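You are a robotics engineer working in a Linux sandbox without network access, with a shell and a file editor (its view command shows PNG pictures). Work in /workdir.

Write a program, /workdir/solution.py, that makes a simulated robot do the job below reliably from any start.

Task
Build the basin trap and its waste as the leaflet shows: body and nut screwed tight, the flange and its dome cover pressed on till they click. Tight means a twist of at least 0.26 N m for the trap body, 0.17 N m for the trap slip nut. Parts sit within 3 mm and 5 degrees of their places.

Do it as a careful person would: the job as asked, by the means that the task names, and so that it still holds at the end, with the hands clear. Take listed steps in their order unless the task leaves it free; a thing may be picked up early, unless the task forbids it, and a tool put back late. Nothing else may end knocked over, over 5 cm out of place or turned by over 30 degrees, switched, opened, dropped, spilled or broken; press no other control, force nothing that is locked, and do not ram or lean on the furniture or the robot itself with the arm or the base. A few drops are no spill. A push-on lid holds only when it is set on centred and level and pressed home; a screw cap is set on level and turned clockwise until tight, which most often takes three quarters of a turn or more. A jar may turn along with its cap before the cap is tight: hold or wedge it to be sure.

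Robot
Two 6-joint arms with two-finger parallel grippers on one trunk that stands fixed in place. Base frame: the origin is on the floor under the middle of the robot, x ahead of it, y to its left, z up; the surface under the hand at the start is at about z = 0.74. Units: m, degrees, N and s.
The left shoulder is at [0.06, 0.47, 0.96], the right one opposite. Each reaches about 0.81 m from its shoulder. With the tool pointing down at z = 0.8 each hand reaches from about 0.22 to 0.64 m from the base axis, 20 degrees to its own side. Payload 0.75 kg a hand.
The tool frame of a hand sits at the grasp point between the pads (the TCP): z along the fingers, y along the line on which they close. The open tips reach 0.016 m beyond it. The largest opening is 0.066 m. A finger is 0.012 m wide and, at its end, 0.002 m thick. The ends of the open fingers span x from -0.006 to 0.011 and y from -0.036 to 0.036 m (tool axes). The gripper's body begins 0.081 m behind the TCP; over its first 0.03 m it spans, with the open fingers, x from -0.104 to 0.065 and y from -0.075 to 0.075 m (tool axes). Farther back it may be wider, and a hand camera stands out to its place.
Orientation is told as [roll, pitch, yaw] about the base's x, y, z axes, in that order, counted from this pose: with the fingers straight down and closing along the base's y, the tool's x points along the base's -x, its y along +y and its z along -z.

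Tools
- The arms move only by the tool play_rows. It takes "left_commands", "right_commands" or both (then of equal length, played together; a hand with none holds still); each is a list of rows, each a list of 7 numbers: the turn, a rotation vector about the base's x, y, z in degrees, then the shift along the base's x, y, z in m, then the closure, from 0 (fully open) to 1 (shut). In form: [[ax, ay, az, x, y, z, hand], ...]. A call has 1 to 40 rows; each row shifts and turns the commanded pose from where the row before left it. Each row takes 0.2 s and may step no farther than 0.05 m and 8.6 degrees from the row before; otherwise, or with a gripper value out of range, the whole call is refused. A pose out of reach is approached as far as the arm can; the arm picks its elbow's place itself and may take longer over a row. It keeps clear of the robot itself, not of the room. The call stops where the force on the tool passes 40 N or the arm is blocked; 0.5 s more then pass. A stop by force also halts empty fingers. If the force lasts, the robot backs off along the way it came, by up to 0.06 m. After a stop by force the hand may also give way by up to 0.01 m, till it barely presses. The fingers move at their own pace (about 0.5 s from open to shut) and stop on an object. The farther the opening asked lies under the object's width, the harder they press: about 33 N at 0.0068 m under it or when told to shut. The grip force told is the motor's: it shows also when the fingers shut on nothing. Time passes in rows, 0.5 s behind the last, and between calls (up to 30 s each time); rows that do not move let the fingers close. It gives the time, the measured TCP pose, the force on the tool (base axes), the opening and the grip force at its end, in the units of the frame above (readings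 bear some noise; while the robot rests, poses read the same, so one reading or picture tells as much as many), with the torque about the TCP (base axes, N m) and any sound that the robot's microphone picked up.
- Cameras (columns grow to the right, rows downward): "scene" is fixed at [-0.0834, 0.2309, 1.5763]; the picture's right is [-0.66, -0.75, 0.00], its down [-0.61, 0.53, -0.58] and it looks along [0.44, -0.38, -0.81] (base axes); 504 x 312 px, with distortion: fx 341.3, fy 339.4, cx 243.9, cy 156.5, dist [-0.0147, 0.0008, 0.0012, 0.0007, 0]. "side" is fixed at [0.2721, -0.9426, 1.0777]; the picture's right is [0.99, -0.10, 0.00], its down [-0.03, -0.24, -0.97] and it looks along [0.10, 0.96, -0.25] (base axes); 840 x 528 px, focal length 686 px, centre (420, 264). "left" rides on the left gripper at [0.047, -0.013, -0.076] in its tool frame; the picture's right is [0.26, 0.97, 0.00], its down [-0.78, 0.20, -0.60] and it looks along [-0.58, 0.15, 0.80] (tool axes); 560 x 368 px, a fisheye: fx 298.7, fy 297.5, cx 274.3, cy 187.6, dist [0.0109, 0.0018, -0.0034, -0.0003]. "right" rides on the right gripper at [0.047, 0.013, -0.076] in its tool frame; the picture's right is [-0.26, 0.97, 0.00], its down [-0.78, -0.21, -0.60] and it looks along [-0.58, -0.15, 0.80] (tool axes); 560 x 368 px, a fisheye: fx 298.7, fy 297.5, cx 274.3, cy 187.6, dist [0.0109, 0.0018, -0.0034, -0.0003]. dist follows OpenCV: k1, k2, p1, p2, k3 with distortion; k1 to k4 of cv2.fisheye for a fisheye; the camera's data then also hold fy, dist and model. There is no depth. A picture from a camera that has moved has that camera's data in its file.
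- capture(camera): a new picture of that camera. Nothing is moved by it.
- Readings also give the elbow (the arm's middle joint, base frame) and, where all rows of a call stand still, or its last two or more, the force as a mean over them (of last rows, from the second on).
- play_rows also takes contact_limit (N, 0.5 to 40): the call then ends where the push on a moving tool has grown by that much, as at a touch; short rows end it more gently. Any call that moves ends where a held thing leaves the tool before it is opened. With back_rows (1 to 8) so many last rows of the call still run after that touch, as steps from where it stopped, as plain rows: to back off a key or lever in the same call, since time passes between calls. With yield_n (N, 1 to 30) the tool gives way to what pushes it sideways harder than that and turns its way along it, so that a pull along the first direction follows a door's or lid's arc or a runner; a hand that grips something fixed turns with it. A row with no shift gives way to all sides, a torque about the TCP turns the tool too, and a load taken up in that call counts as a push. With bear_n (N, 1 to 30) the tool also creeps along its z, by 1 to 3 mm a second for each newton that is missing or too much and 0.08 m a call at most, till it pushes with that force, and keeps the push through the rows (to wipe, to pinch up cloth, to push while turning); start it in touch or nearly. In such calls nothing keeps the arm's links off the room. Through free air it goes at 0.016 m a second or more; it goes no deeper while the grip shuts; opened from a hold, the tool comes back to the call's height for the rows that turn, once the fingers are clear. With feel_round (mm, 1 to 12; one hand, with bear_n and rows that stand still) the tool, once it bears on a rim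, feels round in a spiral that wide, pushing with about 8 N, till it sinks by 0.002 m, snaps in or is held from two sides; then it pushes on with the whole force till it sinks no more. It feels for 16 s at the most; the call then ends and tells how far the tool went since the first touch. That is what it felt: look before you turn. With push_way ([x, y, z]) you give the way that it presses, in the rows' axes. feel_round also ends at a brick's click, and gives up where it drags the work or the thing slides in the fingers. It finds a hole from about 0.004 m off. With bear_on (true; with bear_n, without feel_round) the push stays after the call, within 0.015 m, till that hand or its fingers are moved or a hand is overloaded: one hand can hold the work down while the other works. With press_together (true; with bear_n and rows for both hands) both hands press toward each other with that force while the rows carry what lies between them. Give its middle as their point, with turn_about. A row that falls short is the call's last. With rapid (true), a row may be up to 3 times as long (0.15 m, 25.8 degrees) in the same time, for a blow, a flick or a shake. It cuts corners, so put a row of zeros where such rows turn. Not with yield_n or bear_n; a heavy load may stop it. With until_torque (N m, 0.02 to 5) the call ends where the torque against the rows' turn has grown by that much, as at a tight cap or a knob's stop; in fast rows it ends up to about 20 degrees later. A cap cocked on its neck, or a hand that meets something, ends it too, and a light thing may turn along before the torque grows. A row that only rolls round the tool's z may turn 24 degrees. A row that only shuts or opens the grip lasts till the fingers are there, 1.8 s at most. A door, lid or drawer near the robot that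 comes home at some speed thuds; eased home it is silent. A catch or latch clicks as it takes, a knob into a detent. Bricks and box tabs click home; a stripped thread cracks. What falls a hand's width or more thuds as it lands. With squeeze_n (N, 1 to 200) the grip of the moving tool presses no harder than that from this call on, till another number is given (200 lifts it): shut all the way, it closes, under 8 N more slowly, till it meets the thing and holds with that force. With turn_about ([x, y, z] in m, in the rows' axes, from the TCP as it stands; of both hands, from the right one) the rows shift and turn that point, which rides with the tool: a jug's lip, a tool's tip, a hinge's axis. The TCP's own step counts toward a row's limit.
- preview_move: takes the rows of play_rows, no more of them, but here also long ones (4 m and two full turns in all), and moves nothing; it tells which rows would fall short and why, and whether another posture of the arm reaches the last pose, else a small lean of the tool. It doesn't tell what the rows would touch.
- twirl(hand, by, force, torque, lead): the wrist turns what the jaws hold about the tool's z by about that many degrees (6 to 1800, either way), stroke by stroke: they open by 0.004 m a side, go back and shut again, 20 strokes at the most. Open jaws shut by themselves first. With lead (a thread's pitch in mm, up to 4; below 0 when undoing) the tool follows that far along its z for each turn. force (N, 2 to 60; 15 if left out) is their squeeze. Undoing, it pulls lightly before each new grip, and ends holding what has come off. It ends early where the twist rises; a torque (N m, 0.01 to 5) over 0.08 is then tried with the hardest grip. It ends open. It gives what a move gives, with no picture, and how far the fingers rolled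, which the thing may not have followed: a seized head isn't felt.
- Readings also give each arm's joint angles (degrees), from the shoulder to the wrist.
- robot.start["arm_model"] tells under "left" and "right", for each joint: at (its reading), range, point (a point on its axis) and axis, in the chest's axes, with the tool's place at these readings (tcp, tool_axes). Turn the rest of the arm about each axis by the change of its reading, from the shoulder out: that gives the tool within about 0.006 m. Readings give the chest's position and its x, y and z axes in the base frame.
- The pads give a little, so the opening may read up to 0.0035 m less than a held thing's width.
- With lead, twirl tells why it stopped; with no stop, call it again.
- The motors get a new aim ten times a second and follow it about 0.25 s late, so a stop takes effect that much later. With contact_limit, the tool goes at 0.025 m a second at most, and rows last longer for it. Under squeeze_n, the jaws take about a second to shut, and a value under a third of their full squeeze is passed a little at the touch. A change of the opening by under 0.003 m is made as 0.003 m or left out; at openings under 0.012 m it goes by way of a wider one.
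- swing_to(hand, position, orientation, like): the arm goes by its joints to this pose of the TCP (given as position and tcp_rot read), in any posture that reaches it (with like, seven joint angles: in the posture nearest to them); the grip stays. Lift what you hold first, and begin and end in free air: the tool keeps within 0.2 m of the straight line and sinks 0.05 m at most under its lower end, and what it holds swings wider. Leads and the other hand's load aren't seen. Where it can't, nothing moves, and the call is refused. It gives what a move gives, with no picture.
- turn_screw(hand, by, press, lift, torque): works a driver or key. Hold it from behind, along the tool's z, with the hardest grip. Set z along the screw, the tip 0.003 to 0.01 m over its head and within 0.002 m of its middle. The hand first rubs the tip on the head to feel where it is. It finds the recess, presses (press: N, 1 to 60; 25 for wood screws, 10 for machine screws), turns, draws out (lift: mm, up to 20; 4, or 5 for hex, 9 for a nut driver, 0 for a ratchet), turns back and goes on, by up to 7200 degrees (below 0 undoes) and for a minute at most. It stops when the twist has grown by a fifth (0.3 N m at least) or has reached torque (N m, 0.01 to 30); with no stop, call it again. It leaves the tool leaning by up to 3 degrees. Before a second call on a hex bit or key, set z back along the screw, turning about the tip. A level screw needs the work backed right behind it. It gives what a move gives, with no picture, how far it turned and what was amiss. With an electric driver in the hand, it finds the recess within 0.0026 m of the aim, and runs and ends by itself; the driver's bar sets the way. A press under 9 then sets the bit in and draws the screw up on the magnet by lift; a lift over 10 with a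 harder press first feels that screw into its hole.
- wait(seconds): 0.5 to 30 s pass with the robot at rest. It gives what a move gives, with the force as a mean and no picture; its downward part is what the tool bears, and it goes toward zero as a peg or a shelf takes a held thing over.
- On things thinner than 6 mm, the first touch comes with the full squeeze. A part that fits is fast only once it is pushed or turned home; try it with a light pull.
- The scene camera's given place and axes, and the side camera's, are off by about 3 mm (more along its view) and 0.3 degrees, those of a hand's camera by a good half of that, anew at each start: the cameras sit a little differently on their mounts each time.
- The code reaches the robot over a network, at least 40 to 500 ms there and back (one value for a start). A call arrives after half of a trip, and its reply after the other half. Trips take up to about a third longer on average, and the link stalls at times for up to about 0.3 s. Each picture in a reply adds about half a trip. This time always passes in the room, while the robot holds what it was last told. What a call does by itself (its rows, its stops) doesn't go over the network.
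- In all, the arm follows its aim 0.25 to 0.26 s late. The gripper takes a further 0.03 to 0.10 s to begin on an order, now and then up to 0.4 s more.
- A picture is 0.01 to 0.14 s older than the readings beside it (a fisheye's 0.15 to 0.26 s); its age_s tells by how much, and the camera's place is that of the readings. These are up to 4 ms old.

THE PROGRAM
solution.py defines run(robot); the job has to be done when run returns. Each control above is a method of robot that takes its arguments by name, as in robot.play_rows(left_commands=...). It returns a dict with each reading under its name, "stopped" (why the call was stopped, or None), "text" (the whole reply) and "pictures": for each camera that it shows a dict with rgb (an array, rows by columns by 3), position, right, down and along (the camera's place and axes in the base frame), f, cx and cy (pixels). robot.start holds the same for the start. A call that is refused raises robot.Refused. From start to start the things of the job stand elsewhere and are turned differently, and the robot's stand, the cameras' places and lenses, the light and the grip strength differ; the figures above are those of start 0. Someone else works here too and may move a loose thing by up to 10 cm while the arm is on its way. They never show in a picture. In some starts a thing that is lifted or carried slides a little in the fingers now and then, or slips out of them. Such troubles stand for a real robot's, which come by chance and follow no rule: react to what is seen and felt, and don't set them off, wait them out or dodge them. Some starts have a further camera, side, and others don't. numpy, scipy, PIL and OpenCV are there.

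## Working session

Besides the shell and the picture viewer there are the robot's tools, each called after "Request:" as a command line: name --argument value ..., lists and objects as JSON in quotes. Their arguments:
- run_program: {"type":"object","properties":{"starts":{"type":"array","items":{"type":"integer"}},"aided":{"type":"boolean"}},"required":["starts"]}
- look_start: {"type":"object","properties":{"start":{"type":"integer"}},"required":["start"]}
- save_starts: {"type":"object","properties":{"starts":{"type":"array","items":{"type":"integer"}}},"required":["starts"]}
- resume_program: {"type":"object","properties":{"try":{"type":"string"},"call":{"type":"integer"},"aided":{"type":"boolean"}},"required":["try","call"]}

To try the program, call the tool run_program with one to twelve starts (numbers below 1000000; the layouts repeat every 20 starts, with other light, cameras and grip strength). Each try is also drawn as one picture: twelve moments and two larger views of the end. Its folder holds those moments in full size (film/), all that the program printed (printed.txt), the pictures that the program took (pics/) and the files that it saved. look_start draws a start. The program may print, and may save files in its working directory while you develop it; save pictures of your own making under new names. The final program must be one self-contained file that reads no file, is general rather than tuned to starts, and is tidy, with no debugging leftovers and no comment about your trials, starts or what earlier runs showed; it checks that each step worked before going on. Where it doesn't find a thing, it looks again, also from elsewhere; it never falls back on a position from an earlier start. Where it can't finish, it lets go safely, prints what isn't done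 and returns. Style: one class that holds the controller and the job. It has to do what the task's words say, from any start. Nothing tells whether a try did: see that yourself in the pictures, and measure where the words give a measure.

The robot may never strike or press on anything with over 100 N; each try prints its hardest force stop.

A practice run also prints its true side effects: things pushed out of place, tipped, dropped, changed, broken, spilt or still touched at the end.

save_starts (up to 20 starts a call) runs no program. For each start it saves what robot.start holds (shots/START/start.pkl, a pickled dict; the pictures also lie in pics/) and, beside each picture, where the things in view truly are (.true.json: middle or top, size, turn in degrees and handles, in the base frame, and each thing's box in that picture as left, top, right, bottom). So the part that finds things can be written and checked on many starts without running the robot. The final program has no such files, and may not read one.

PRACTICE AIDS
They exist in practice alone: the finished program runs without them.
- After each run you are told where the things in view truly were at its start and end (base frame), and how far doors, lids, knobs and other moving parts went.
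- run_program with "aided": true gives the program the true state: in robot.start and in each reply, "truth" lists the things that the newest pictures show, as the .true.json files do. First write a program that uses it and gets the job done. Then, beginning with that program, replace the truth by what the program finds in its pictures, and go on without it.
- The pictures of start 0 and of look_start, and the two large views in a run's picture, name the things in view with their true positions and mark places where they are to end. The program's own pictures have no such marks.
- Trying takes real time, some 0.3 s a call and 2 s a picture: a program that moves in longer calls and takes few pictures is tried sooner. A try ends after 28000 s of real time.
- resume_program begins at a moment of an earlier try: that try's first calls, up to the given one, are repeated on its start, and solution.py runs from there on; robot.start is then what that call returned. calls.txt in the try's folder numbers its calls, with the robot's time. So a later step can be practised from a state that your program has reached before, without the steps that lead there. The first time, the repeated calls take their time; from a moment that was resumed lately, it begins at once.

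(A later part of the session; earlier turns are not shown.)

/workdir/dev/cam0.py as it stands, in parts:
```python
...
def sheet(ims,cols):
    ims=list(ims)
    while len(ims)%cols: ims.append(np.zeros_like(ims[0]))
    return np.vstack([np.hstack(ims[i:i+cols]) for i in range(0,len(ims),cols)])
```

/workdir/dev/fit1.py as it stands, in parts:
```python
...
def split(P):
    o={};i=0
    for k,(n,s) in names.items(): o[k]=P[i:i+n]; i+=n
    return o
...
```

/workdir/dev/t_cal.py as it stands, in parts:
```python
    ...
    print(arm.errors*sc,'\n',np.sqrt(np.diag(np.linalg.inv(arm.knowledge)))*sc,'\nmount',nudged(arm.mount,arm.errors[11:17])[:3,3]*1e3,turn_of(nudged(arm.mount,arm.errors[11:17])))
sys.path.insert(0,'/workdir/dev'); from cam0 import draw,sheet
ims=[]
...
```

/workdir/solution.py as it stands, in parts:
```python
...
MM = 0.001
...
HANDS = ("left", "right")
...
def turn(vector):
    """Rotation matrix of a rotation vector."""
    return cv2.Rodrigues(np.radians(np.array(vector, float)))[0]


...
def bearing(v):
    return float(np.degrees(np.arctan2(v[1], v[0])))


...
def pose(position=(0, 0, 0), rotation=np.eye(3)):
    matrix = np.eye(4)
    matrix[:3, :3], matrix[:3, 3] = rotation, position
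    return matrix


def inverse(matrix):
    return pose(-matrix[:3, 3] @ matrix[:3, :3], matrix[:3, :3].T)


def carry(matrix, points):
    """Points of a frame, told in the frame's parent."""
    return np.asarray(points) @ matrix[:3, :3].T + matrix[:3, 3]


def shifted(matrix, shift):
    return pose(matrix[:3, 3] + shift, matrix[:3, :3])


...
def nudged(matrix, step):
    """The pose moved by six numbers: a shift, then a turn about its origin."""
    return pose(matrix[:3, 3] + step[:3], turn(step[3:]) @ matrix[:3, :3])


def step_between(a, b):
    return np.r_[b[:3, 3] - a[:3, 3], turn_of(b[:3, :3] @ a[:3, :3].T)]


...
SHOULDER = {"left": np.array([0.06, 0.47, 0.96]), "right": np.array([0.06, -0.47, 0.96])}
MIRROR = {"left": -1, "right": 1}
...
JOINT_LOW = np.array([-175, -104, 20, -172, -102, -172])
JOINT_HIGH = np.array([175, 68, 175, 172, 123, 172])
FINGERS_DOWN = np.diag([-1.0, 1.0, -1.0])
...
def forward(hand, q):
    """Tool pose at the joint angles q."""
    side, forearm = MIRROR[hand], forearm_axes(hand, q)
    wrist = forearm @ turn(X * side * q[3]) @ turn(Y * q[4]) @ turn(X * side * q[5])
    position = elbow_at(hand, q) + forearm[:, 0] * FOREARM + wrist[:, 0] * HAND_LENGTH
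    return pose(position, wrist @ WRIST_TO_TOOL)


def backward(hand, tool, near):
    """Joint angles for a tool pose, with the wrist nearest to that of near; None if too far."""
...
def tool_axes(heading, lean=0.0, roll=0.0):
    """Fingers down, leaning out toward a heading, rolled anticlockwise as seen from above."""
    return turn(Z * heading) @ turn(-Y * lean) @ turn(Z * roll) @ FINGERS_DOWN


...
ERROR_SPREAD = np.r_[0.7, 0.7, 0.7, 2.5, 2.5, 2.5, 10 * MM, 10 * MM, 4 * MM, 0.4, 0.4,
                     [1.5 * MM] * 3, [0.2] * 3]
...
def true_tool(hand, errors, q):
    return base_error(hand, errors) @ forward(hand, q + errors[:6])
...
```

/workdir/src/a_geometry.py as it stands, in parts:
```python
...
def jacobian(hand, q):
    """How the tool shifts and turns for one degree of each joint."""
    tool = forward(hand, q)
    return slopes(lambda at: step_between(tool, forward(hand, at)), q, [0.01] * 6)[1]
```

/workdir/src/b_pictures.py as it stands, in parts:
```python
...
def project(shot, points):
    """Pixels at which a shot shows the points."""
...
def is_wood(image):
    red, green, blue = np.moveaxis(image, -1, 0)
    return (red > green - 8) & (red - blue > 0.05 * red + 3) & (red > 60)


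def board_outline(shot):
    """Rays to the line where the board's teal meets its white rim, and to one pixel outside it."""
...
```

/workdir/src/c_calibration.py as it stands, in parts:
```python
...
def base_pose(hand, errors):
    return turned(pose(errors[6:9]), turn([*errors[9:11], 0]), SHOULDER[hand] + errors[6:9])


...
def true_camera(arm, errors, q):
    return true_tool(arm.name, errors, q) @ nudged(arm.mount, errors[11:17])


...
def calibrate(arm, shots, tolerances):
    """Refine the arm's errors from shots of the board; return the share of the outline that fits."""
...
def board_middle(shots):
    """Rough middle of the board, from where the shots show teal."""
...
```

View /workdir/v/a.png

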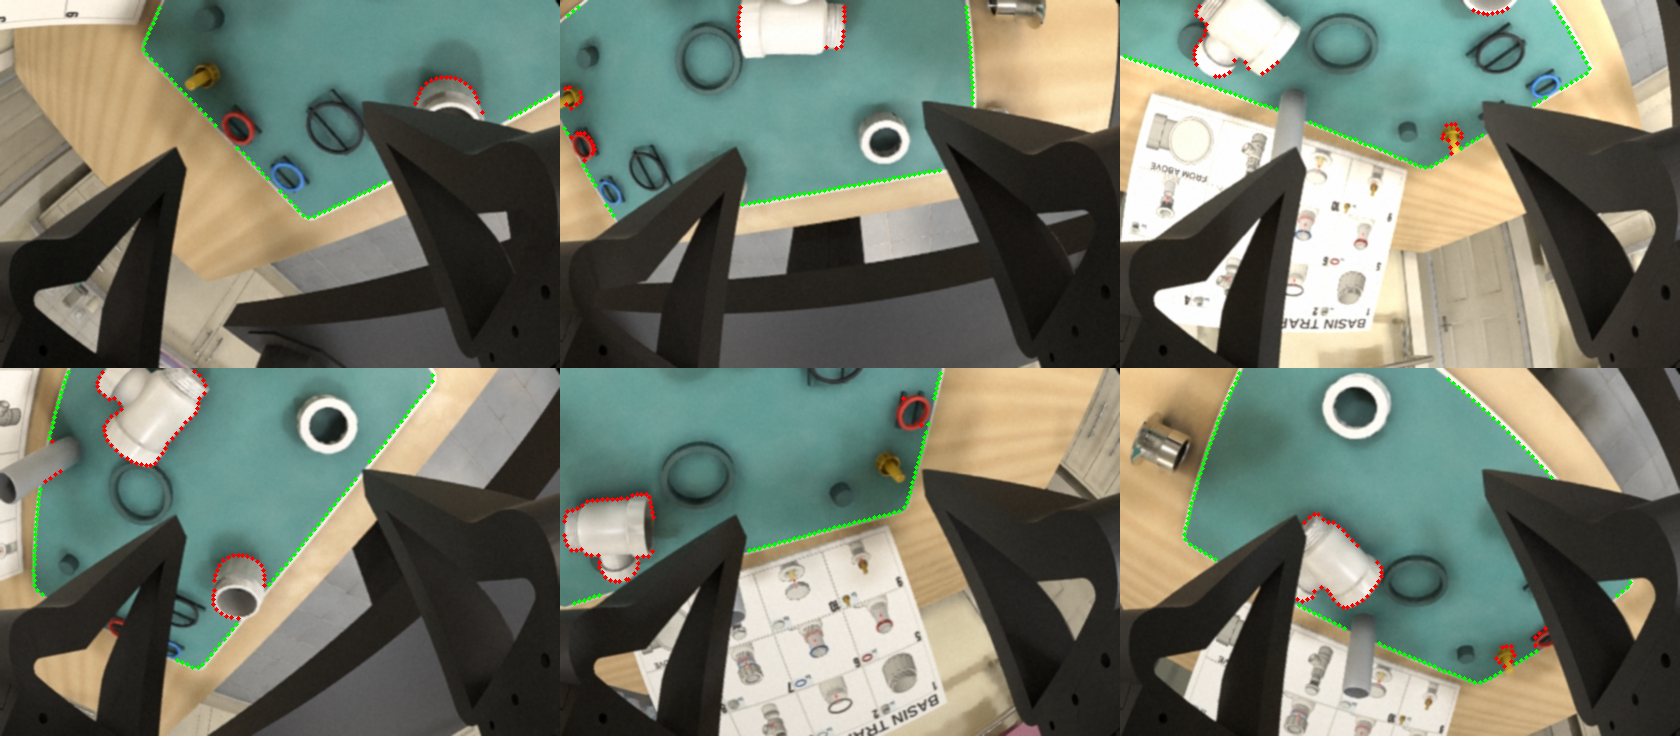

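```bash
cd /workdir; sed -i 's/(red - blue > 0.05 \* red + 3)/(red - blue > 0.12 * red + 2)/' src/b_pictures.py; python - <<'EOF'
import pickle,numpy as np
L=pickle.load(open('runs/005_start0/log.pkl','rb'))
r=[r for k,a,r in L if k=='cap' and a=='right'][3]
for k,v in r['state'].items():
    if 'right' in k or k in('time','stopped'): print(k,v)
print({k:v for k,v in r['pic'].items() if k!='rgb'})
EOF
cat runs/007_start3/printed.txt | head -50; head -5 runs/007_start3/calls.txt | cut -c1-300
```

```text
stopped None
time 19.8
right_position [0.349, -0.178, 0.9629]
right_tcp_rot [8.6, 10.1, -93.9]
right_ft_force [4.0, 3.7, -1.0]
right_mean force [3.83, 3.74, -0.27]
right_torque [0.1, -0.09, -0.01]
right_finger_gap 0.0661
right_grasp_force 0.0
right_joint angles [45.3, 4.2, 0.0, 104.7, 0.1, 57.8, 139.8]
right_elbow [0.1172, -0.4118, 1.2551]
{'position': array([ 0.3531, -0.1436,  1.0455]), 'right': array([ 0.9355, -0.34  ,  0.0964]), 'down': array([-0.3483, -0.8406,  0.4149]), 'along': array([-0.06  , -0.4217, -0.9048]), 'f': 298.7, 'cx': 274.3, 'cy': 187.6, 'fy': 297.5, 'dist': array([ 0.0109,  0.0018, -0.0034, -0.0003]), 'model': 'fisheye', 'age_s': 0.165}
swing [ 0.17  2.81 -0.5  -0.08  0.61  0.49] [ 0.12  2.91 -0.68 -0.1   0.67  0.42] [ -1.8  -0.6 -19.9] [3.9, 6.3, -0.7]
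still [ 0.17  2.72 -0.28 -0.08  0.47  0.48] [ 0.12  2.81 -0.48 -0.1   0.57  0.42] [ -2.1  -1.1 -20.3] [4.0, 6.7, -0.6]
still [ 0.11  2.71 -0.27 -0.09  0.48  0.43] [ 0.12  2.81 -0.38 -0.1   0.57  0.42] [ -1.8  -1.4 -20.2] [4.0, 5.5, -0.7]
still [ 0.11  2.68 -0.26 -0.09  0.49  0.43] [ 0.12  2.71 -0.38 -0.1   0.57  0.42] [ -1.8  -1.5 -20.1] [3.0, 5.3, -0.5]
shoulder jump [ 0.08  2.68 -0.04 -0.02  0.16 -0.12] [ 0.12  2.71 -0.08  0.    0.17 -0.18] [ -1.8  -1.5 -21.2] [1.8, 2.4, 1.9]
shoulder jump [-0.03  0.6   0.12  0.05  0.08 -0.14] [ 0.02  0.71 -0.08  0.    0.17 -0.18] [-0.7 -1.  -5.4] [2.2, 2.7, -1.3]
shoulder jump [ 0.02  2.11  0.33 -0.06 -0.24 -0.17] [ 0.02  2.21  0.22  0.   -0.23 -0.18] [ -1.3  -1.9 -18.5] [0.5, -0.1, 1.8]
shoulder jump [ 0.02  0.69  0.32 -0.04 -0.1  -0.16] [ 0.02  0.71  0.22  0.   -0.13 -0.18] [-1.  -1.3 -7.1] [2.3, 2.8, -2.4]
shoulder jump [ 0.02  2.19  0.45 -0.05 -0.24 -0.17] [ 0.02  2.31  0.22 -0.1  -0.13 -0.18] [ -1.8  -2.4 -19.7] [-0.9, -1.3, 0.6]
shoulder jump [ 0.01  0.65  0.35 -0.04 -0.09 -0.18] [ 0.02  0.71  0.22  0.   -0.03 -0.18] [-1.  -1.5 -6.9] [1.1, 1.5, -3.1]
shoulder slow [ 0.02  2.07  0.33  0.05 -0.09 -0.19] [ 0.02  2.11  0.22  0.   -0.03 -0.28] [ -1.9  -2.  -18.1] [-0.7, -1.4, 0.8]
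shoulder slow [-0.03  0.72  0.33  0.1   0.24  0.14] [0.02 0.81 0.22 0.1  0.27 0.12] [-1.8 -2.3 -7.4] [0.8, 1.7, -2.8]
shoulder slow [ 0.01  2.1   0.32 -0.05 -0.11  0.02] [ 0.02  2.21  0.22 -0.1  -0.03  0.02] [ -1.5  -2.2 -18.3] [-0.8, -0.3, 0.8]
shoulder slow [-0.    0.62  0.35 -0.03  0.03  0.  ] [ 0.02  0.71  0.22 -0.1   0.17 -0.08] [-1.2 -1.9 -6.7] [1.7, 1.7, -2.4]
shoulder slow [ 0.05  2.15  0.33 -0.04 -0.08 -0.04] [ 0.02  2.21  0.22  0.   -0.03 -0.08] [ -1.9  -2.2 -18.8] [-2.2, -2.0, 1.9]
shoulder slow [-0.02  0.58  0.34 -0.03  0.19 -0.11] [ 0.02  0.71  0.22 -0.1   0.27 -0.18] [-1.4 -2.3 -6.3] [2.1, 2.7, -1.7]
elbow [ 0.02  0.61  1.89 -0.05 -0.09 -0.17] [ 0.02  0.71  1.72 -0.1   0.07 -0.18] [ -5.7  -7.8 -14.1] [1.2, 1.2, 0.7]
elbow [ 0.02  0.61 -1.38  0.06  0.16 -0.2 ] [ 0.02  0.71 -1.48  0.    0.17 -0.28] [3.2 5.  2. ] [-4.4, -4.5, -0.9]
elbow [ 0.03  0.67  1.85 -0.03 -0.01  0.04] [ 0.02  0.71  1.82  0.    0.07 -0.08] [ -5.9  -7.8 -14.4] [1.2, 1.5, 1.8]
elbow [ 0.01  0.65 -1.18 -0.14  0.04 -0.05] [ 0.02  0.71 -1.38 -0.1   0.17 -0.08] [3.5 4.1 0.7] [-2.0, -3.5, -1.3]
wrist [ 0.02  0.64  0.22 -0.12  0.45 -0.05] [ 0.02  0.81  0.02 -0.1   0.57 -0.08] [-1.6 -2.6 -6.2] [1.8, 1.6, 0.8]
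wrist [ 0.02  0.68  0.25 -0.12 -1.12 -0.14] [ 0.02  0.81  0.12 -0.1  -1.03 -0.18] [ 1.5  1.7 -6.7] [1.9, 1.6, 0.8]
wrist [ 0.04  0.72  0.27 -0.1   0.63 -0.14] [ 0.02  0.81  0.22 -0.1   0.57 -0.18] [-2.3 -3.2 -7. ] [-0.8, -0.3, -0.3]
wrist [ 0.01  0.73  0.35 -0.07 -0.57 -0.16] [ 0.02  0.81  0.22 -0.1  -0.53 -0.18] [ 0.  -0.2 -7.6] [-1.8, -0.9, 1.5]
roll [ 0.03  0.74  0.33  0.71  0.09 -0.07] [ 0.02  0.81  0.22  0.7   0.27 -0.08] [-3.5 -0.4 -7.5] [-1.5, -2.5, -1.0]
roll [ 0.06  0.73  0.3  -1.07  0.14  0.25] [ 0.02  0.81  0.12 -1.    0.27  0.12] [ 1.1 -3.8 -7.3] [-0.2, -0.8, 1.2]
roll [ 0.05  0.8   0.25  0.92  0.09 -0.11] [ 0.02  0.91  0.12  1.    0.17 -0.18] [-4.   0.4 -7.6] [0.4, -0.6, 1.2]
roll [-0.01  0.79  0.29 -0.86  0.08 -0.07] [ 0.02  0.91  0.12 -0.9   0.17 -0.08] [ 1.1 -3.5 -7.7] [0.6, 1.6, 1.0]
Traceback (most recent call last):
  File "solution.py", line 202, in run
    m.play(h,[q0+rng.choice([-1,1],6)*DEAD*3]*3+[q0+DEAD*amp*x*(-1)**i for i,x in enumerate(np.linspace(1,0,14)) for _ in range(rep)]); show('dither%d'%rep)
    ~~~~~~^^^^^^^^^^^^^^^^^^^^^^^^^^^^^^^^^^^^^^^^^^^^^^^^^^^^^^^^^^^^^^^^^^^^^^^^^^^^^^^^^^^^^^^^^^^^^^^^^^^^^^^^^^^^^^^^^^^^^^^^^^^^
  File "solution.py", line 172, in play
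    s.take(s.r.play_rows(**{h+'_commands':rows},**kw)); a.aim=qs[-1]
           ~~~~~~~~~~~~~^^^^^^^^^^^^^^^^^^^^^^^^^^^^^
Refused: row 5 steps farther than a row can; nothing moved
1 1.6 s swing_to
2 3.0 s swing_to
3 4.1 s play_rows
4 5.1 s play_rows
5 6.1 s play_rows
```

```bash
cd /workdir; cat > src/m_motion.py <<'EOF'


# ------------------------------------------------------------------ the controller

FULL_GAP = 0.066


class TrapBuilder:
    """Drives both arms, keeps track of the parts and puts them together."""

    def __init__(self, robot):
        self.robot = robot
        self.arms = [SimpleNamespace(name=hand) for hand in HANDS]
        self.read(robot.start)
        for arm in self.arms:
            arm.aim, arm.grip, arm.held = arm.q, 0.0, None
            arm.errors, arm.knowledge = -0.748 * np.eye(18)[8], np.diag(ERROR_SPREAD**-2.0)
            arm.slack = np.array([[0, -1.0, -0.35, 0, 0, 0], [0.2, 1.1, 0.45, 0.15, 0.2, 0.2]]).T
            arm.doubt = np.eye(2) * (0.3 * arm.slack[:, 1, None, None])**2
            start = robot.start["pictures"][arm.name]
            camera = pose(start["position"], np.column_stack([start[key] for key in ("right", "down", "along")]))
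            arm.mount = inverse(forward(arm.name, arm.q)) @ camera

    # -------------------------------------------------------------- readings and rows

    def read(self, reply):
        self.reply = reply
        for arm in self.arms:
            joints = np.delete(reply[arm.name + "_joint angles"], 2)
            axes = Rotation.from_euler("xyz", reply[arm.name + "_tcp_rot"], degrees=True).as_matrix()
            exact = backward(arm.name, pose(reply[arm.name + "_position"], axes @ FINGERS_DOWN), joints)
            arm.q = exact if exact is not None and np.abs(exact - joints).max() < 0.5 else joints
            arm.gap = reply[arm.name + "_finger_gap"]

    def tool(self, arm, q=None):
        """Where the tool truly is, or would be at other readings."""
        return true_tool(arm.name, arm.errors, arm.q if q is None else q)

    def joints(self, arm, tool, near=None):
        """The readings at which the tool truly has this pose; None if there are none."""
        q = backward(arm.name, inverse(base_pose(arm.name, arm.errors)) @ tool, arm.q if near is None else near)
        if q is not None and (JOINT_LOW < q - arm.errors[:6]).all() and (q - arm.errors[:6] < JOINT_HIGH).all():
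            return q - arm.errors[:6]
        return None

    def play(self, arm, aims, **options):
        """Send the motors through these joint angles, in rows of allowed length."""
        rows = []
        for aim in aims:
            step = step_between(forward(arm.name, arm.aim), forward(arm.name, aim))
            count = int(max(np.linalg.norm(step[:3]) / 0.045, np.linalg.norm(step[3:]) / 8.4)) + 1
            rows += [[*(np.roll(step, 3) / count).tolist(), float(arm.grip)]] * count
            arm.aim = aim
        for first in range(0, len(rows), 40):
            self.read(self.robot.play_rows(**{arm.name + "_commands": rows[first:first + 40]}, **options))
            if self.reply["stopped"]:
                raise RuntimeError("the arm was stopped: " + str(self.reply["stopped"]))

    def swing(self, arm, q):
        """Go by the joints to q. This also makes the motors' aim known exactly."""
        arm.aim = q + arm.slack[:, 0]
        tool = forward(arm.name, arm.aim)
        angles = Rotation.from_matrix(tool[:3, :3] @ FINGERS_DOWN).as_euler("xyz", degrees=True)
        self.read(self.robot.swing_to(hand=arm.name, position=tool[:3, 3].tolist(), orientation=angles.tolist(),
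                                      like=np.insert(arm.aim, 2, 0).tolist()))

    def steer(self, arm, path, free=True):
        """Lead the joints along a path, aiming ahead by what sag and friction hold back."""
        start = arm.q
        ways = np.clip(np.diff([start, *path], axis=0) / 0.03, -1, 1)
        sag, drag = arm.slack.T
        aims = [start, *path] + sag + drag * np.vstack([ways[0], ways])
        self.play(arm, [*aims, aims[-1], aims[-1], path[-1] + sag])
        arm.doubt[:, 0, 0] += (drag * np.abs(path[-1] - start)[1:].max() / 50)**2 + (drag / 40)**2
        for joint in np.flatnonzero(free & (np.abs(ways[-1]) == 1)):
            blend, doubt = np.array([1, ways[-1, joint]]), arm.doubt[joint]
            gain = doubt @ blend / (blend @ doubt @ blend + 0.07**2)
            arm.slack[joint] += gain * np.clip(path[-1][joint] - arm.q[joint], -1, 1)
            doubt -= np.outer(gain, blend @ doubt)

    def between(self, arm, start, end, pace=1.0):
        """Joint angles from start to end, a row apart."""
        travel = np.abs(end - start) @ np.linalg.norm(jacobian(arm.name, start)[:3], axis=0)
        count = int(max(travel / 0.05, np.linalg.norm(end - start) / 8) / pace) + 1
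        return list(np.linspace(start, end, count + 1)[1:])

    def line(self, arm, start, goal, stride=0.02):
        """Joint angles that take the tool in a straight line to a pose; None if it can't."""
        tool, path = self.tool(arm, start), [start]
        step = step_between(tool, goal)
        count = int(max(np.linalg.norm(step[:3]) / stride, np.linalg.norm(step[3:]) / 8)) + 1
        for share in np.linspace(0, 1, count + 1)[1:]:
            path.append(self.joints(arm, nudged(tool, share * step), path[-1]))
            if path[-1] is None or np.abs(path[-1] - path[-2]).max() > 30:
                return None
        return path[1:]

    def settle(self, arm, goal, within=0.5 * MM, tries=5):
        """Correct the tool's pose till it is that close to the goal."""
        for _ in range(tries):
            step = step_between(self.tool(arm), goal)
            if np.linalg.norm(step * [1, 1, 0.5, MM, MM, MM]) < within:
                break
            self.steer(arm, self.line(arm, arm.q, goal, 5 * MM))

    def set_grip(self, arm, gap, **options):
        arm.grip = float(np.clip(1 - gap / FULL_GAP, 0, 1))
        self.play(arm, [arm.aim], **options)

    # -------------------------------------------------------------- looking

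    def snap(self, arm):
        picture = self.robot.capture(camera=arm.name)["pictures"][arm.name]
        lens = SimpleNamespace(focus=np.array([picture["f"], picture["fy"]]), dist=picture["dist"],
                               centre=np.array([picture["cx"], picture["cy"]]))
        shot = SimpleNamespace(hand=arm.name, q=arm.q, gap=arm.gap, lens=lens, tool=self.tool(arm),
                               camera=true_camera(arm, arm.errors, arm.q),
                               image=cv2.GaussianBlur(picture["rgb"].astype(np.float32), (0, 0), 0.7))
        shot.outline = board_outline(shot)
        return shot

    def look(self, arm):
        shot = self.snap(arm)
        calibrate(arm, [shot], [2, 1, 0.5, 0.5])
        return shot

    def survey(self):
        """Photograph the table from all round with each hand, and calibrate its arm from that."""
        shots = []
        for arm in self.arms:
            self.swing(arm, HOME)
        for arm in self.arms:
            side, own = MIRROR[arm.name], []
            for x, y, height, lean, roll in SURVEY:
                place = np.array([x, side * y, height - 0.748])
                heading = bearing(place - SHOULDER[arm.name])
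                goal = self.joints(arm, pose(place, tool_axes(heading, lean, side * roll)))
                self.steer(arm, self.between(arm, arm.q, goal))
                own.append(self.snap(arm))
            self.steer(arm, self.between(arm, arm.q, HOME))
            shots.append(own)
        middle = board_middle(sum(shots, []))
        for arm, own in zip(self.arms, shots):
            arm.errors[6:9] -= middle
            print(calibrate(arm, own, [30, 20, 12, 8, 5, 3, 2, 1.2, 0.8, 0.5, 0.5]))
        return sum(shots, [])


HOME = np.array([10.0, -15, 90, 0, 90, 0])
SURVEY = [(0.34, -0.36, 1.00, 0, -10), (0.45, -0.28, 0.99, 10, 30), (0.46, -0.12, 1.00, 15, -30),
          (0.36, -0.04, 1.02, 20, 100), (0.26, -0.08, 0.97, 0, -50), (0.40, -0.22, 0.96, 25, -150)]
EOF
cat > dev/harness.py <<'EOF'


# ================================================================== dev harness (never in the final file)
import pickle, time, base64, zlib, traceback
np.set_printoptions(precision=2, suppress=True, linewidth=220)
KEYS = {'bowl': 'bowl', 'seal': 'seal', 'pipe': 'pipe', 'washer': 'washer', 'slip ring': 'ring', 'basket': 'basket', 'body': 'body',
        'nut': 'nut', 'flange': 'flange', 'dome': 'dome', 'board': 'board', 'leaflet': 'leaflet'}
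LOG = []
TRUTH = {}
def note_truth(r):
    for t in r.get('truth') or []:
        for k, n in KEYS.items():
            if k in t['name'] and (n != 'leaflet') == ('leaflet' not in t['name']): TRUTH[n] = t
class Spy:
    def __init__(s, robot, n=0):
        s._r = robot; s.start = robot.start; s.n = n; note_truth(robot.start)
        LOG.append(('start', {}, robot.start, n))
    def __getattr__(s, name):
        f = getattr(s._r, name)
        if name == 'Refused': return f
        def call(**kw):
            r = f(**kw); s.n += 1; note_truth(r)
            LOG.append((name, kw, {k: v for k, v in r.items() if k != 'text' or name not in ('capture',)}, s.n))
            if name != 'capture':
                snd = [l for l in r.get('text', '').split('\n') if any(w in l.lower() for w in ('sound', 'click', 'thud', 'heard', 'crack'))]
                if snd: print('   [%d] SOUND' % s.n, snd)
            return r
        return call
def board_frame():
    b = TRUTH['board']; return pose([*b['centre'][:2], 0.748], turn(Z * (b['yaw'] + 90)))
def true_at(n): return carry(inverse(board_frame()), TRUTH[n]['centre'])
def tell(*names):
    for n in names:
        t = TRUTH.get(n)
        if t: print('     truth', n, true_at(n) * 1e3, 'yaw', t['yaw'], 'tilt', t['tilt'], 'z', (np.array(t['foot_top_z']) - .748) * 1e3)
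SHOTS = []
def keep(shot, tag=''):
    shot.tag = tag; shot.truth = dict(TRUTH); SHOTS.append(shot); return shot
def dump():
    out = []
    for s in SHOTS:
        d = dict(vars(s)); d['image'] = np.clip(s.image + .5, 0, 255).astype(np.uint8); d['rgb'] = getattr(s, 'rgb', None)
        out.append({k: v for k, v in d.items() if k not in ('slopes', 'edges')})
    pickle.dump(out, open('shots.pkl', 'wb'))
    pickle.dump(LOG, open('log.pkl', 'wb'))
def checkpoint(b, name):
    pickle.dump((b.robot.n, {k: v for k, v in vars(b).items() if k not in ('robot', 'reply')}, dict(TRUTH)), open('ck_%s.pkl' % name, 'wb'))
    print('checkpoint', name, 'call', b.robot.n)
def builder(robot, cls=None):
    cls = cls or TrapBuilder
    if CHECKPOINT is None: return cls(Spy(robot))
    n, state, truth = pickle.loads(zlib.decompress(base64.b85decode(CHECKPOINT)))
    TRUTH.update(truth); b = cls.__new__(cls); vars(b).update(state); b.robot = Spy(robot, n)
    if 'left_position' in robot.start: b.read(robot.start)
    return b
def run(robot):
    t = time.process_time()
    try: experiment(robot)
    except Exception: print(traceback.format_exc()[-1500:])
    dump(); print('cpu', round(time.process_time() - t, 1), 'calls', len(LOG), 'pictures', sum(l[0] == 'capture' for l in LOG))
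EOF
cat > build.py <<'EOF'
"""python build.py [exp.py [checkpoint.pkl]] -> solution.py"""
import sys,glob,base64,zlib
src=''.join(open(f).read() for f in sorted(glob.glob('/workdir/src/*.py')) if len(sys.argv)==1 or 'z_run' not in f)
if len(sys.argv)>1:
    ck=repr(base64.b85encode(zlib.compress(open(sys.argv[2],'rb').read()))) if len(sys.argv)>2 else 'None'
    src+=open('/workdir/dev/harness.py').read()+'\nCHECKPOINT = '+ck+'\n'+open(sys.argv[1]).read()
compile(src,'solution.py','exec'); open('/workdir/solution.py','w').write(src); print(len(src.split('\n')),'lines')
EOF
cat > dev/lib.py <<'EOF'
"""exec-able: loads src + helpers for offline work"""
import glob,sys,pickle,time
exec(''.join(open(f).read() for f in sorted(glob.glob('/workdir/src/*.py'))))
sys.path.insert(0,'/workdir/dev'); from cam0 import sheet
np.set_printoptions(precision=2,suppress=True,linewidth=220)
def rundir(n,s=None): return sorted(glob.glob('/workdir/runs/%03d_start%s'%(n,'*' if s is None else s)))[0]
def load_shots(n,s=None):
    out=[]
    for d in pickle.load(open(rundir(n,s)+'/shots.pkl','rb')):
        sh=SimpleNamespace(**d); sh.image=sh.image.astype(np.float32); out.append(sh)
    return out
def bgr(shot): return np.ascontiguousarray(np.clip(shot.image[...,::-1],0,255).astype(np.uint8))
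def save(ims,cols,name='a'): cv2.imwrite('/workdir/v/%s.png'%name,sheet(ims,cols))
def text(im,t,at=(3,14),col=(0,255,255),s=.45): cv2.putText(im,str(t),at,0,s,(0,0,0),3); cv2.putText(im,str(t),at,0,s,col,1); return im
EOF
mkdir -p exp; cat > exp/e1.py <<'EOF'
def experiment(robot):
    b=builder(robot); L,R=b.arms
    for s in b.survey(): keep(s,'survey')
    b.robot.capture(camera='scene'); tell(*TRUTH)
    sc=np.r_[[1]*6,[1e3]*3,1,1,[1e3]*3,1,1,1,1]
    for a in b.arms: print(a.errors*sc,'\n',a.slack.T)
    checkpoint(b,'cal')
    def go(a,T,near=None):
        q=b.joints(a,T,near)
        if q is None: print('unreachable'); return False
        b.steer(a,b.between(a,a.q,q)); return True
    def sh(a): return carry(base_pose(a.name,a.errors),SHOULDER[a.name])
    # close-ups
    for a,names in ((R,['bowl','nut','body','flange','dome','pipe']),(L,['seal','ring','washer','basket'])):
        for n in names:
            if n not in TRUTH: continue
            c=true_at(n); top=c.copy(); top[2]=TRUTH[n]['foot_top_z'][1]-.748; hd=bearing(c-sh(a))
            up=lambda T:shifted(T,Z*max(0,0.17-T[2,3]))
            for lean,roll,d in ((18,165,0.03),(0,0,0.045),(20,0,0.045),(42,0,0.06)):
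                Rm=tool_axes(hd,lean,roll); T=pose(top-Rm[:,2]*d,Rm)
                if b.joints(a,T) is None: print(n,lean,'no'); continue
                if roll or not lean:
                    p=b.line(a,a.q,up(b.tool(a)))
                    if p: b.steer(a,p)
                    go(a,up(T))
                go(a,T); e=step_between(b.tool(a),T); b.settle(a,T,tries=1); e2=step_between(b.tool(a),T)
                if lean==0: print(n,e[:3]*1e3,e2[:3]*1e3)
                keep(b.look(a),n)
            p=b.line(a,a.q,up(b.tool(a)))
            if p: b.steer(a,p)
        b.steer(a,b.between(a,a.q,HOME)); print(a.errors*sc,'\n',a.slack.T)
    # the right gripper seen by the left
    B=inverse(board_frame()); p=carry(B,[0.33,-0.03,0.95])
    Rm=tool_axes(-90,60,0); go(L,pose(p+[0,0.2,0.09],Rm))
    for roll,gap in ((0,.066),(90,.066),(-90,.066),(-90,0.0),(150,0.0)):
        go(R,pose(p,tool_axes(90,0,roll))); b.set_grip(R,gap); s=keep(b.look(L),'hand'); s.other=b.tool(R); s.other_gap=R.gap
    for gap in (0,.02,.04,.066):
        b.set_grip(R,gap); keep(b.look(R),'own'); b.set_grip(L,gap); keep(b.look(L),'own'); print(gap,R.gap,L.gap)
EOF
python build.py exp/e1.py
```

```text
546 lines
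```

Request:
run_program --starts '[0]' --aided true

```text
start 0: the program ran to its end; ended at 492 s after 221 calls; force stops 0; side effects: none; picture: runs/008_start0/film.png
truly, at the start (base frame, m): trap bowl middle [0.298, -0.126, 0.773], turned -74.0 degrees; large trap seal middle [0.319, 0.054, 0.757], turned -91.0 degrees; trap inlet pipe middle [0.5, -0.082, 0.8], turned 155.0 degrees; trap cone washer middle [0.386, 0.153, 0.758], turned -91.0 degrees; trap slip ring middle [0.306, 0.155, 0.756], turned -91.0 degrees; hair catcher basket middle [0.533, 0.115, 0.767], turned -171.0 degrees; trap body middle [0.484, -0.222, 0.789], turned -91.0 degrees; trap slip nut middle [0.294, -0.03, 0.76], turned -161.0 degrees; basin waste flange middle [0.452, -0.327, 0.771], turned -118.0 degrees; waste dome cover middle [0.359, -0.381, 0.747], turned -157.0 degrees; teal work board middle [0.392, -0.072, 0.753], turned -91.0 degrees; basin trap leaflet middle [0.686, -0.196, 0.873], turned -87.0 degrees
truly, at the end (base frame, m): trap bowl middle [0.298, -0.126, 0.773], turned -74.0 degrees; large trap seal middle [0.319, 0.054, 0.757], turned -91.0 degrees; trap inlet pipe middle [0.5, -0.082, 0.8], turned 155.0 degrees; trap cone washer middle [0.386, 0.153, 0.758], turned -91.0 degrees; trap slip ring middle [0.306, 0.155, 0.756], turned -91.0 degrees; hair catcher basket middle [0.533, 0.115, 0.767], turned -171.0 degrees; trap body middle [0.484, -0.222, 0.789], turned -91.0 degrees; trap slip nut middle [0.294, -0.03, 0.76], turned -161.0 degrees; basin waste flange middle [0.452, -0.327, 0.771], turned -118.0 degrees; waste dome cover middle [0.359, -0.381, 0.747], turned -157.0 degrees; teal work board middle [0.392, -0.072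, 0.753], turned -91.0 degrees; basin trap leaflet middle [0.686, -0.196, 0.873], turned -87.0 degrees
0.9341825902335457
0.7704402515723271
     truth bowl [-93.04 -55.63  25.  ] yaw -74.0 tilt 0 z [ 0. 50.]
     truth seal [-75.19 124.71   9.  ] yaw -91.0 tilt 0 z [ 7. 11.]
     truth pipe [108.16  -8.11  52.  ] yaw 155.0 tilt 0 z [  0. 105.]
     truth washer [ -9.93 224.86  10.  ] yaw -91.0 tilt 0 z [ 7. 14.]
     truth ring [-89.95 225.46   8.  ] yaw -91.0 tilt 0 z [ 7. 10.]
     truth basket [137.71 189.43  19.  ] yaw -171.0 tilt 0 z [ 0. 38.]
     truth body [  94.6  -148.37   41.  ] yaw -91.0 tilt 0 z [ 0. 82.]
     truth nut [-98.72  40.28  12.  ] yaw -161.0 tilt 0 z [ 0. 24.]
     truth flange [  64.44 -253.91   23.  ] yaw -118.0 tilt 0 z [ 0. 46.]
     truth dome [ -27.6  -309.53   -1.  ] yaw -157.0 tilt 0 z [-8.  7.]
     truth board [-0.  0.  5.] yaw -91.0 tilt 0 z [-8. 18.]
     truth leaflet [ 296.12 -118.85  125.  ] yaw -87.0 tilt 0 z [ -8. 257.]
[  -0.58   -0.1    -0.12   -1.92   -3.11   -2.84 -413.     63.86 -747.54   -0.14    0.35   -0.05   -1.02    0.16   -0.28   -0.29    0.06    0.22] 
 [[ 0.14  0.03 -0.98  0.    0.13  0.11]
 [ 0.16  1.05  0.47  0.15  0.22  0.16]]
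[   1.4    -0.05   -0.36   -0.49    1.77    0.02 -379.82   65.15 -748.4    -0.06   -0.07    0.99   -1.12   -0.16    0.02   -0.09    0.03   -0.03] 
 [[ 0.17 -0.49 -0.4   0.    0.14  0.12]
 [ 0.2   1.08  0.45  0.15  0.21  0.18]]
checkpoint cal call 29
bowl [-0.15  0.16 -1.06] [-0.25 -0.04 -0.27]
nut [ 0.66  0.37 -1.73] [-0.36 -0.23  0.72]
body [-0.57 -0.75 -0.54] [ 0.21 -0.04  0.55]
flange [-0.97 -0.63 -0.75] [0.2  0.09 0.24]
dome [-0.44 -1.11  0.3 ] [ 0.09  0.28 -0.43]
unreachable
pipe [0.94 0.06 0.32] [-0.37 -0.92 -6.53]
[   1.32    0.39   -0.78   -0.54    1.91   -0.06 -381.     64.94 -749.76    0.06   -0.09    0.8    -1.47   -1.71   -0.04   -0.04    0.03    0.  ] 
 [[-0.13 -0.52 -0.68  0.49  0.25 -0.3 ]
 [ 0.17  0.89  0.46 -0.01  0.18  0.08]]
seal [ 0.24 -0.06  2.63] [-0.13  1.15  0.27]
ring [0.45 0.18 1.08] [-0.42  1.29 -3.15]
washer [-0.39 -0.7  -0.  ] [-0.63  0.23  0.49]
basket 0 no
[  -0.72   -0.14   -0.12   -1.76   -3.02   -3.   -414.05   63.37 -747.71   -0.15    0.23   -0.55   -1.44    1.54   -0.36   -0.24    0.07    0.32] 
 [[ 0.2  -0.73 -0.17 -0.12 -0.    0.33]
 [ 0.15  1.04  0.42  0.1   0.18  0.15]]
unreachable
0 0.0 0.0
0.02 0.0199 0.0199
0.04 0.0399 0.0399
0.066 0.0661 0.0661
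cpu 4.5 calls 222 pictures 65
```

```bash
cd /workdir; cat > dev/s1.py <<'EOF'
exec(open('/workdir/dev/lib.py').read())
S=load_shots(8); L=pickle.load(open(rundir(8)+'/log.pkl','rb'))
pics=[l[2]['pictures'][l[1]['camera']] for l in L if l[0]=='capture' and l[1]['camera'] in HANDS]
for s,p in zip(S,pics): s.image=p['rgb'].astype(np.float32)
def tc(s,n):
    from_=[t for k,t in s.truth.items() if k==n][0]; b=s.truth['board']
    return carry(inverse(pose([*b['centre'][:2],.748],turn(Z*(b['yaw']+90)))),from_['centre'])
if __name__=='__main__':
  ims=[]
  for n in sys.argv[1:]:
    ss=[s for s in S if s.tag==n]
    for s in ss+[None]*(4-len(ss)):
        if s is None: ims.append(np.zeros((400,400,3),np.uint8)); continue
        uv=project(s,tc(s,n)); w={'pipe':200,'body':200}.get(n,160)
        ims.append(cv2.resize(cv2.getRectSubPix(bgr(s),(w,w),tuple(uv)),(400,400),interpolation=cv2.INTER_CUBIC)[::-1,::-1].copy())
  save(ims,4)
EOF
python dev/s1.py bowl nut body flange; cp v/a.png v/b.png; python dev/s1.py dome seal washer basket
```

```text
(no output)
```

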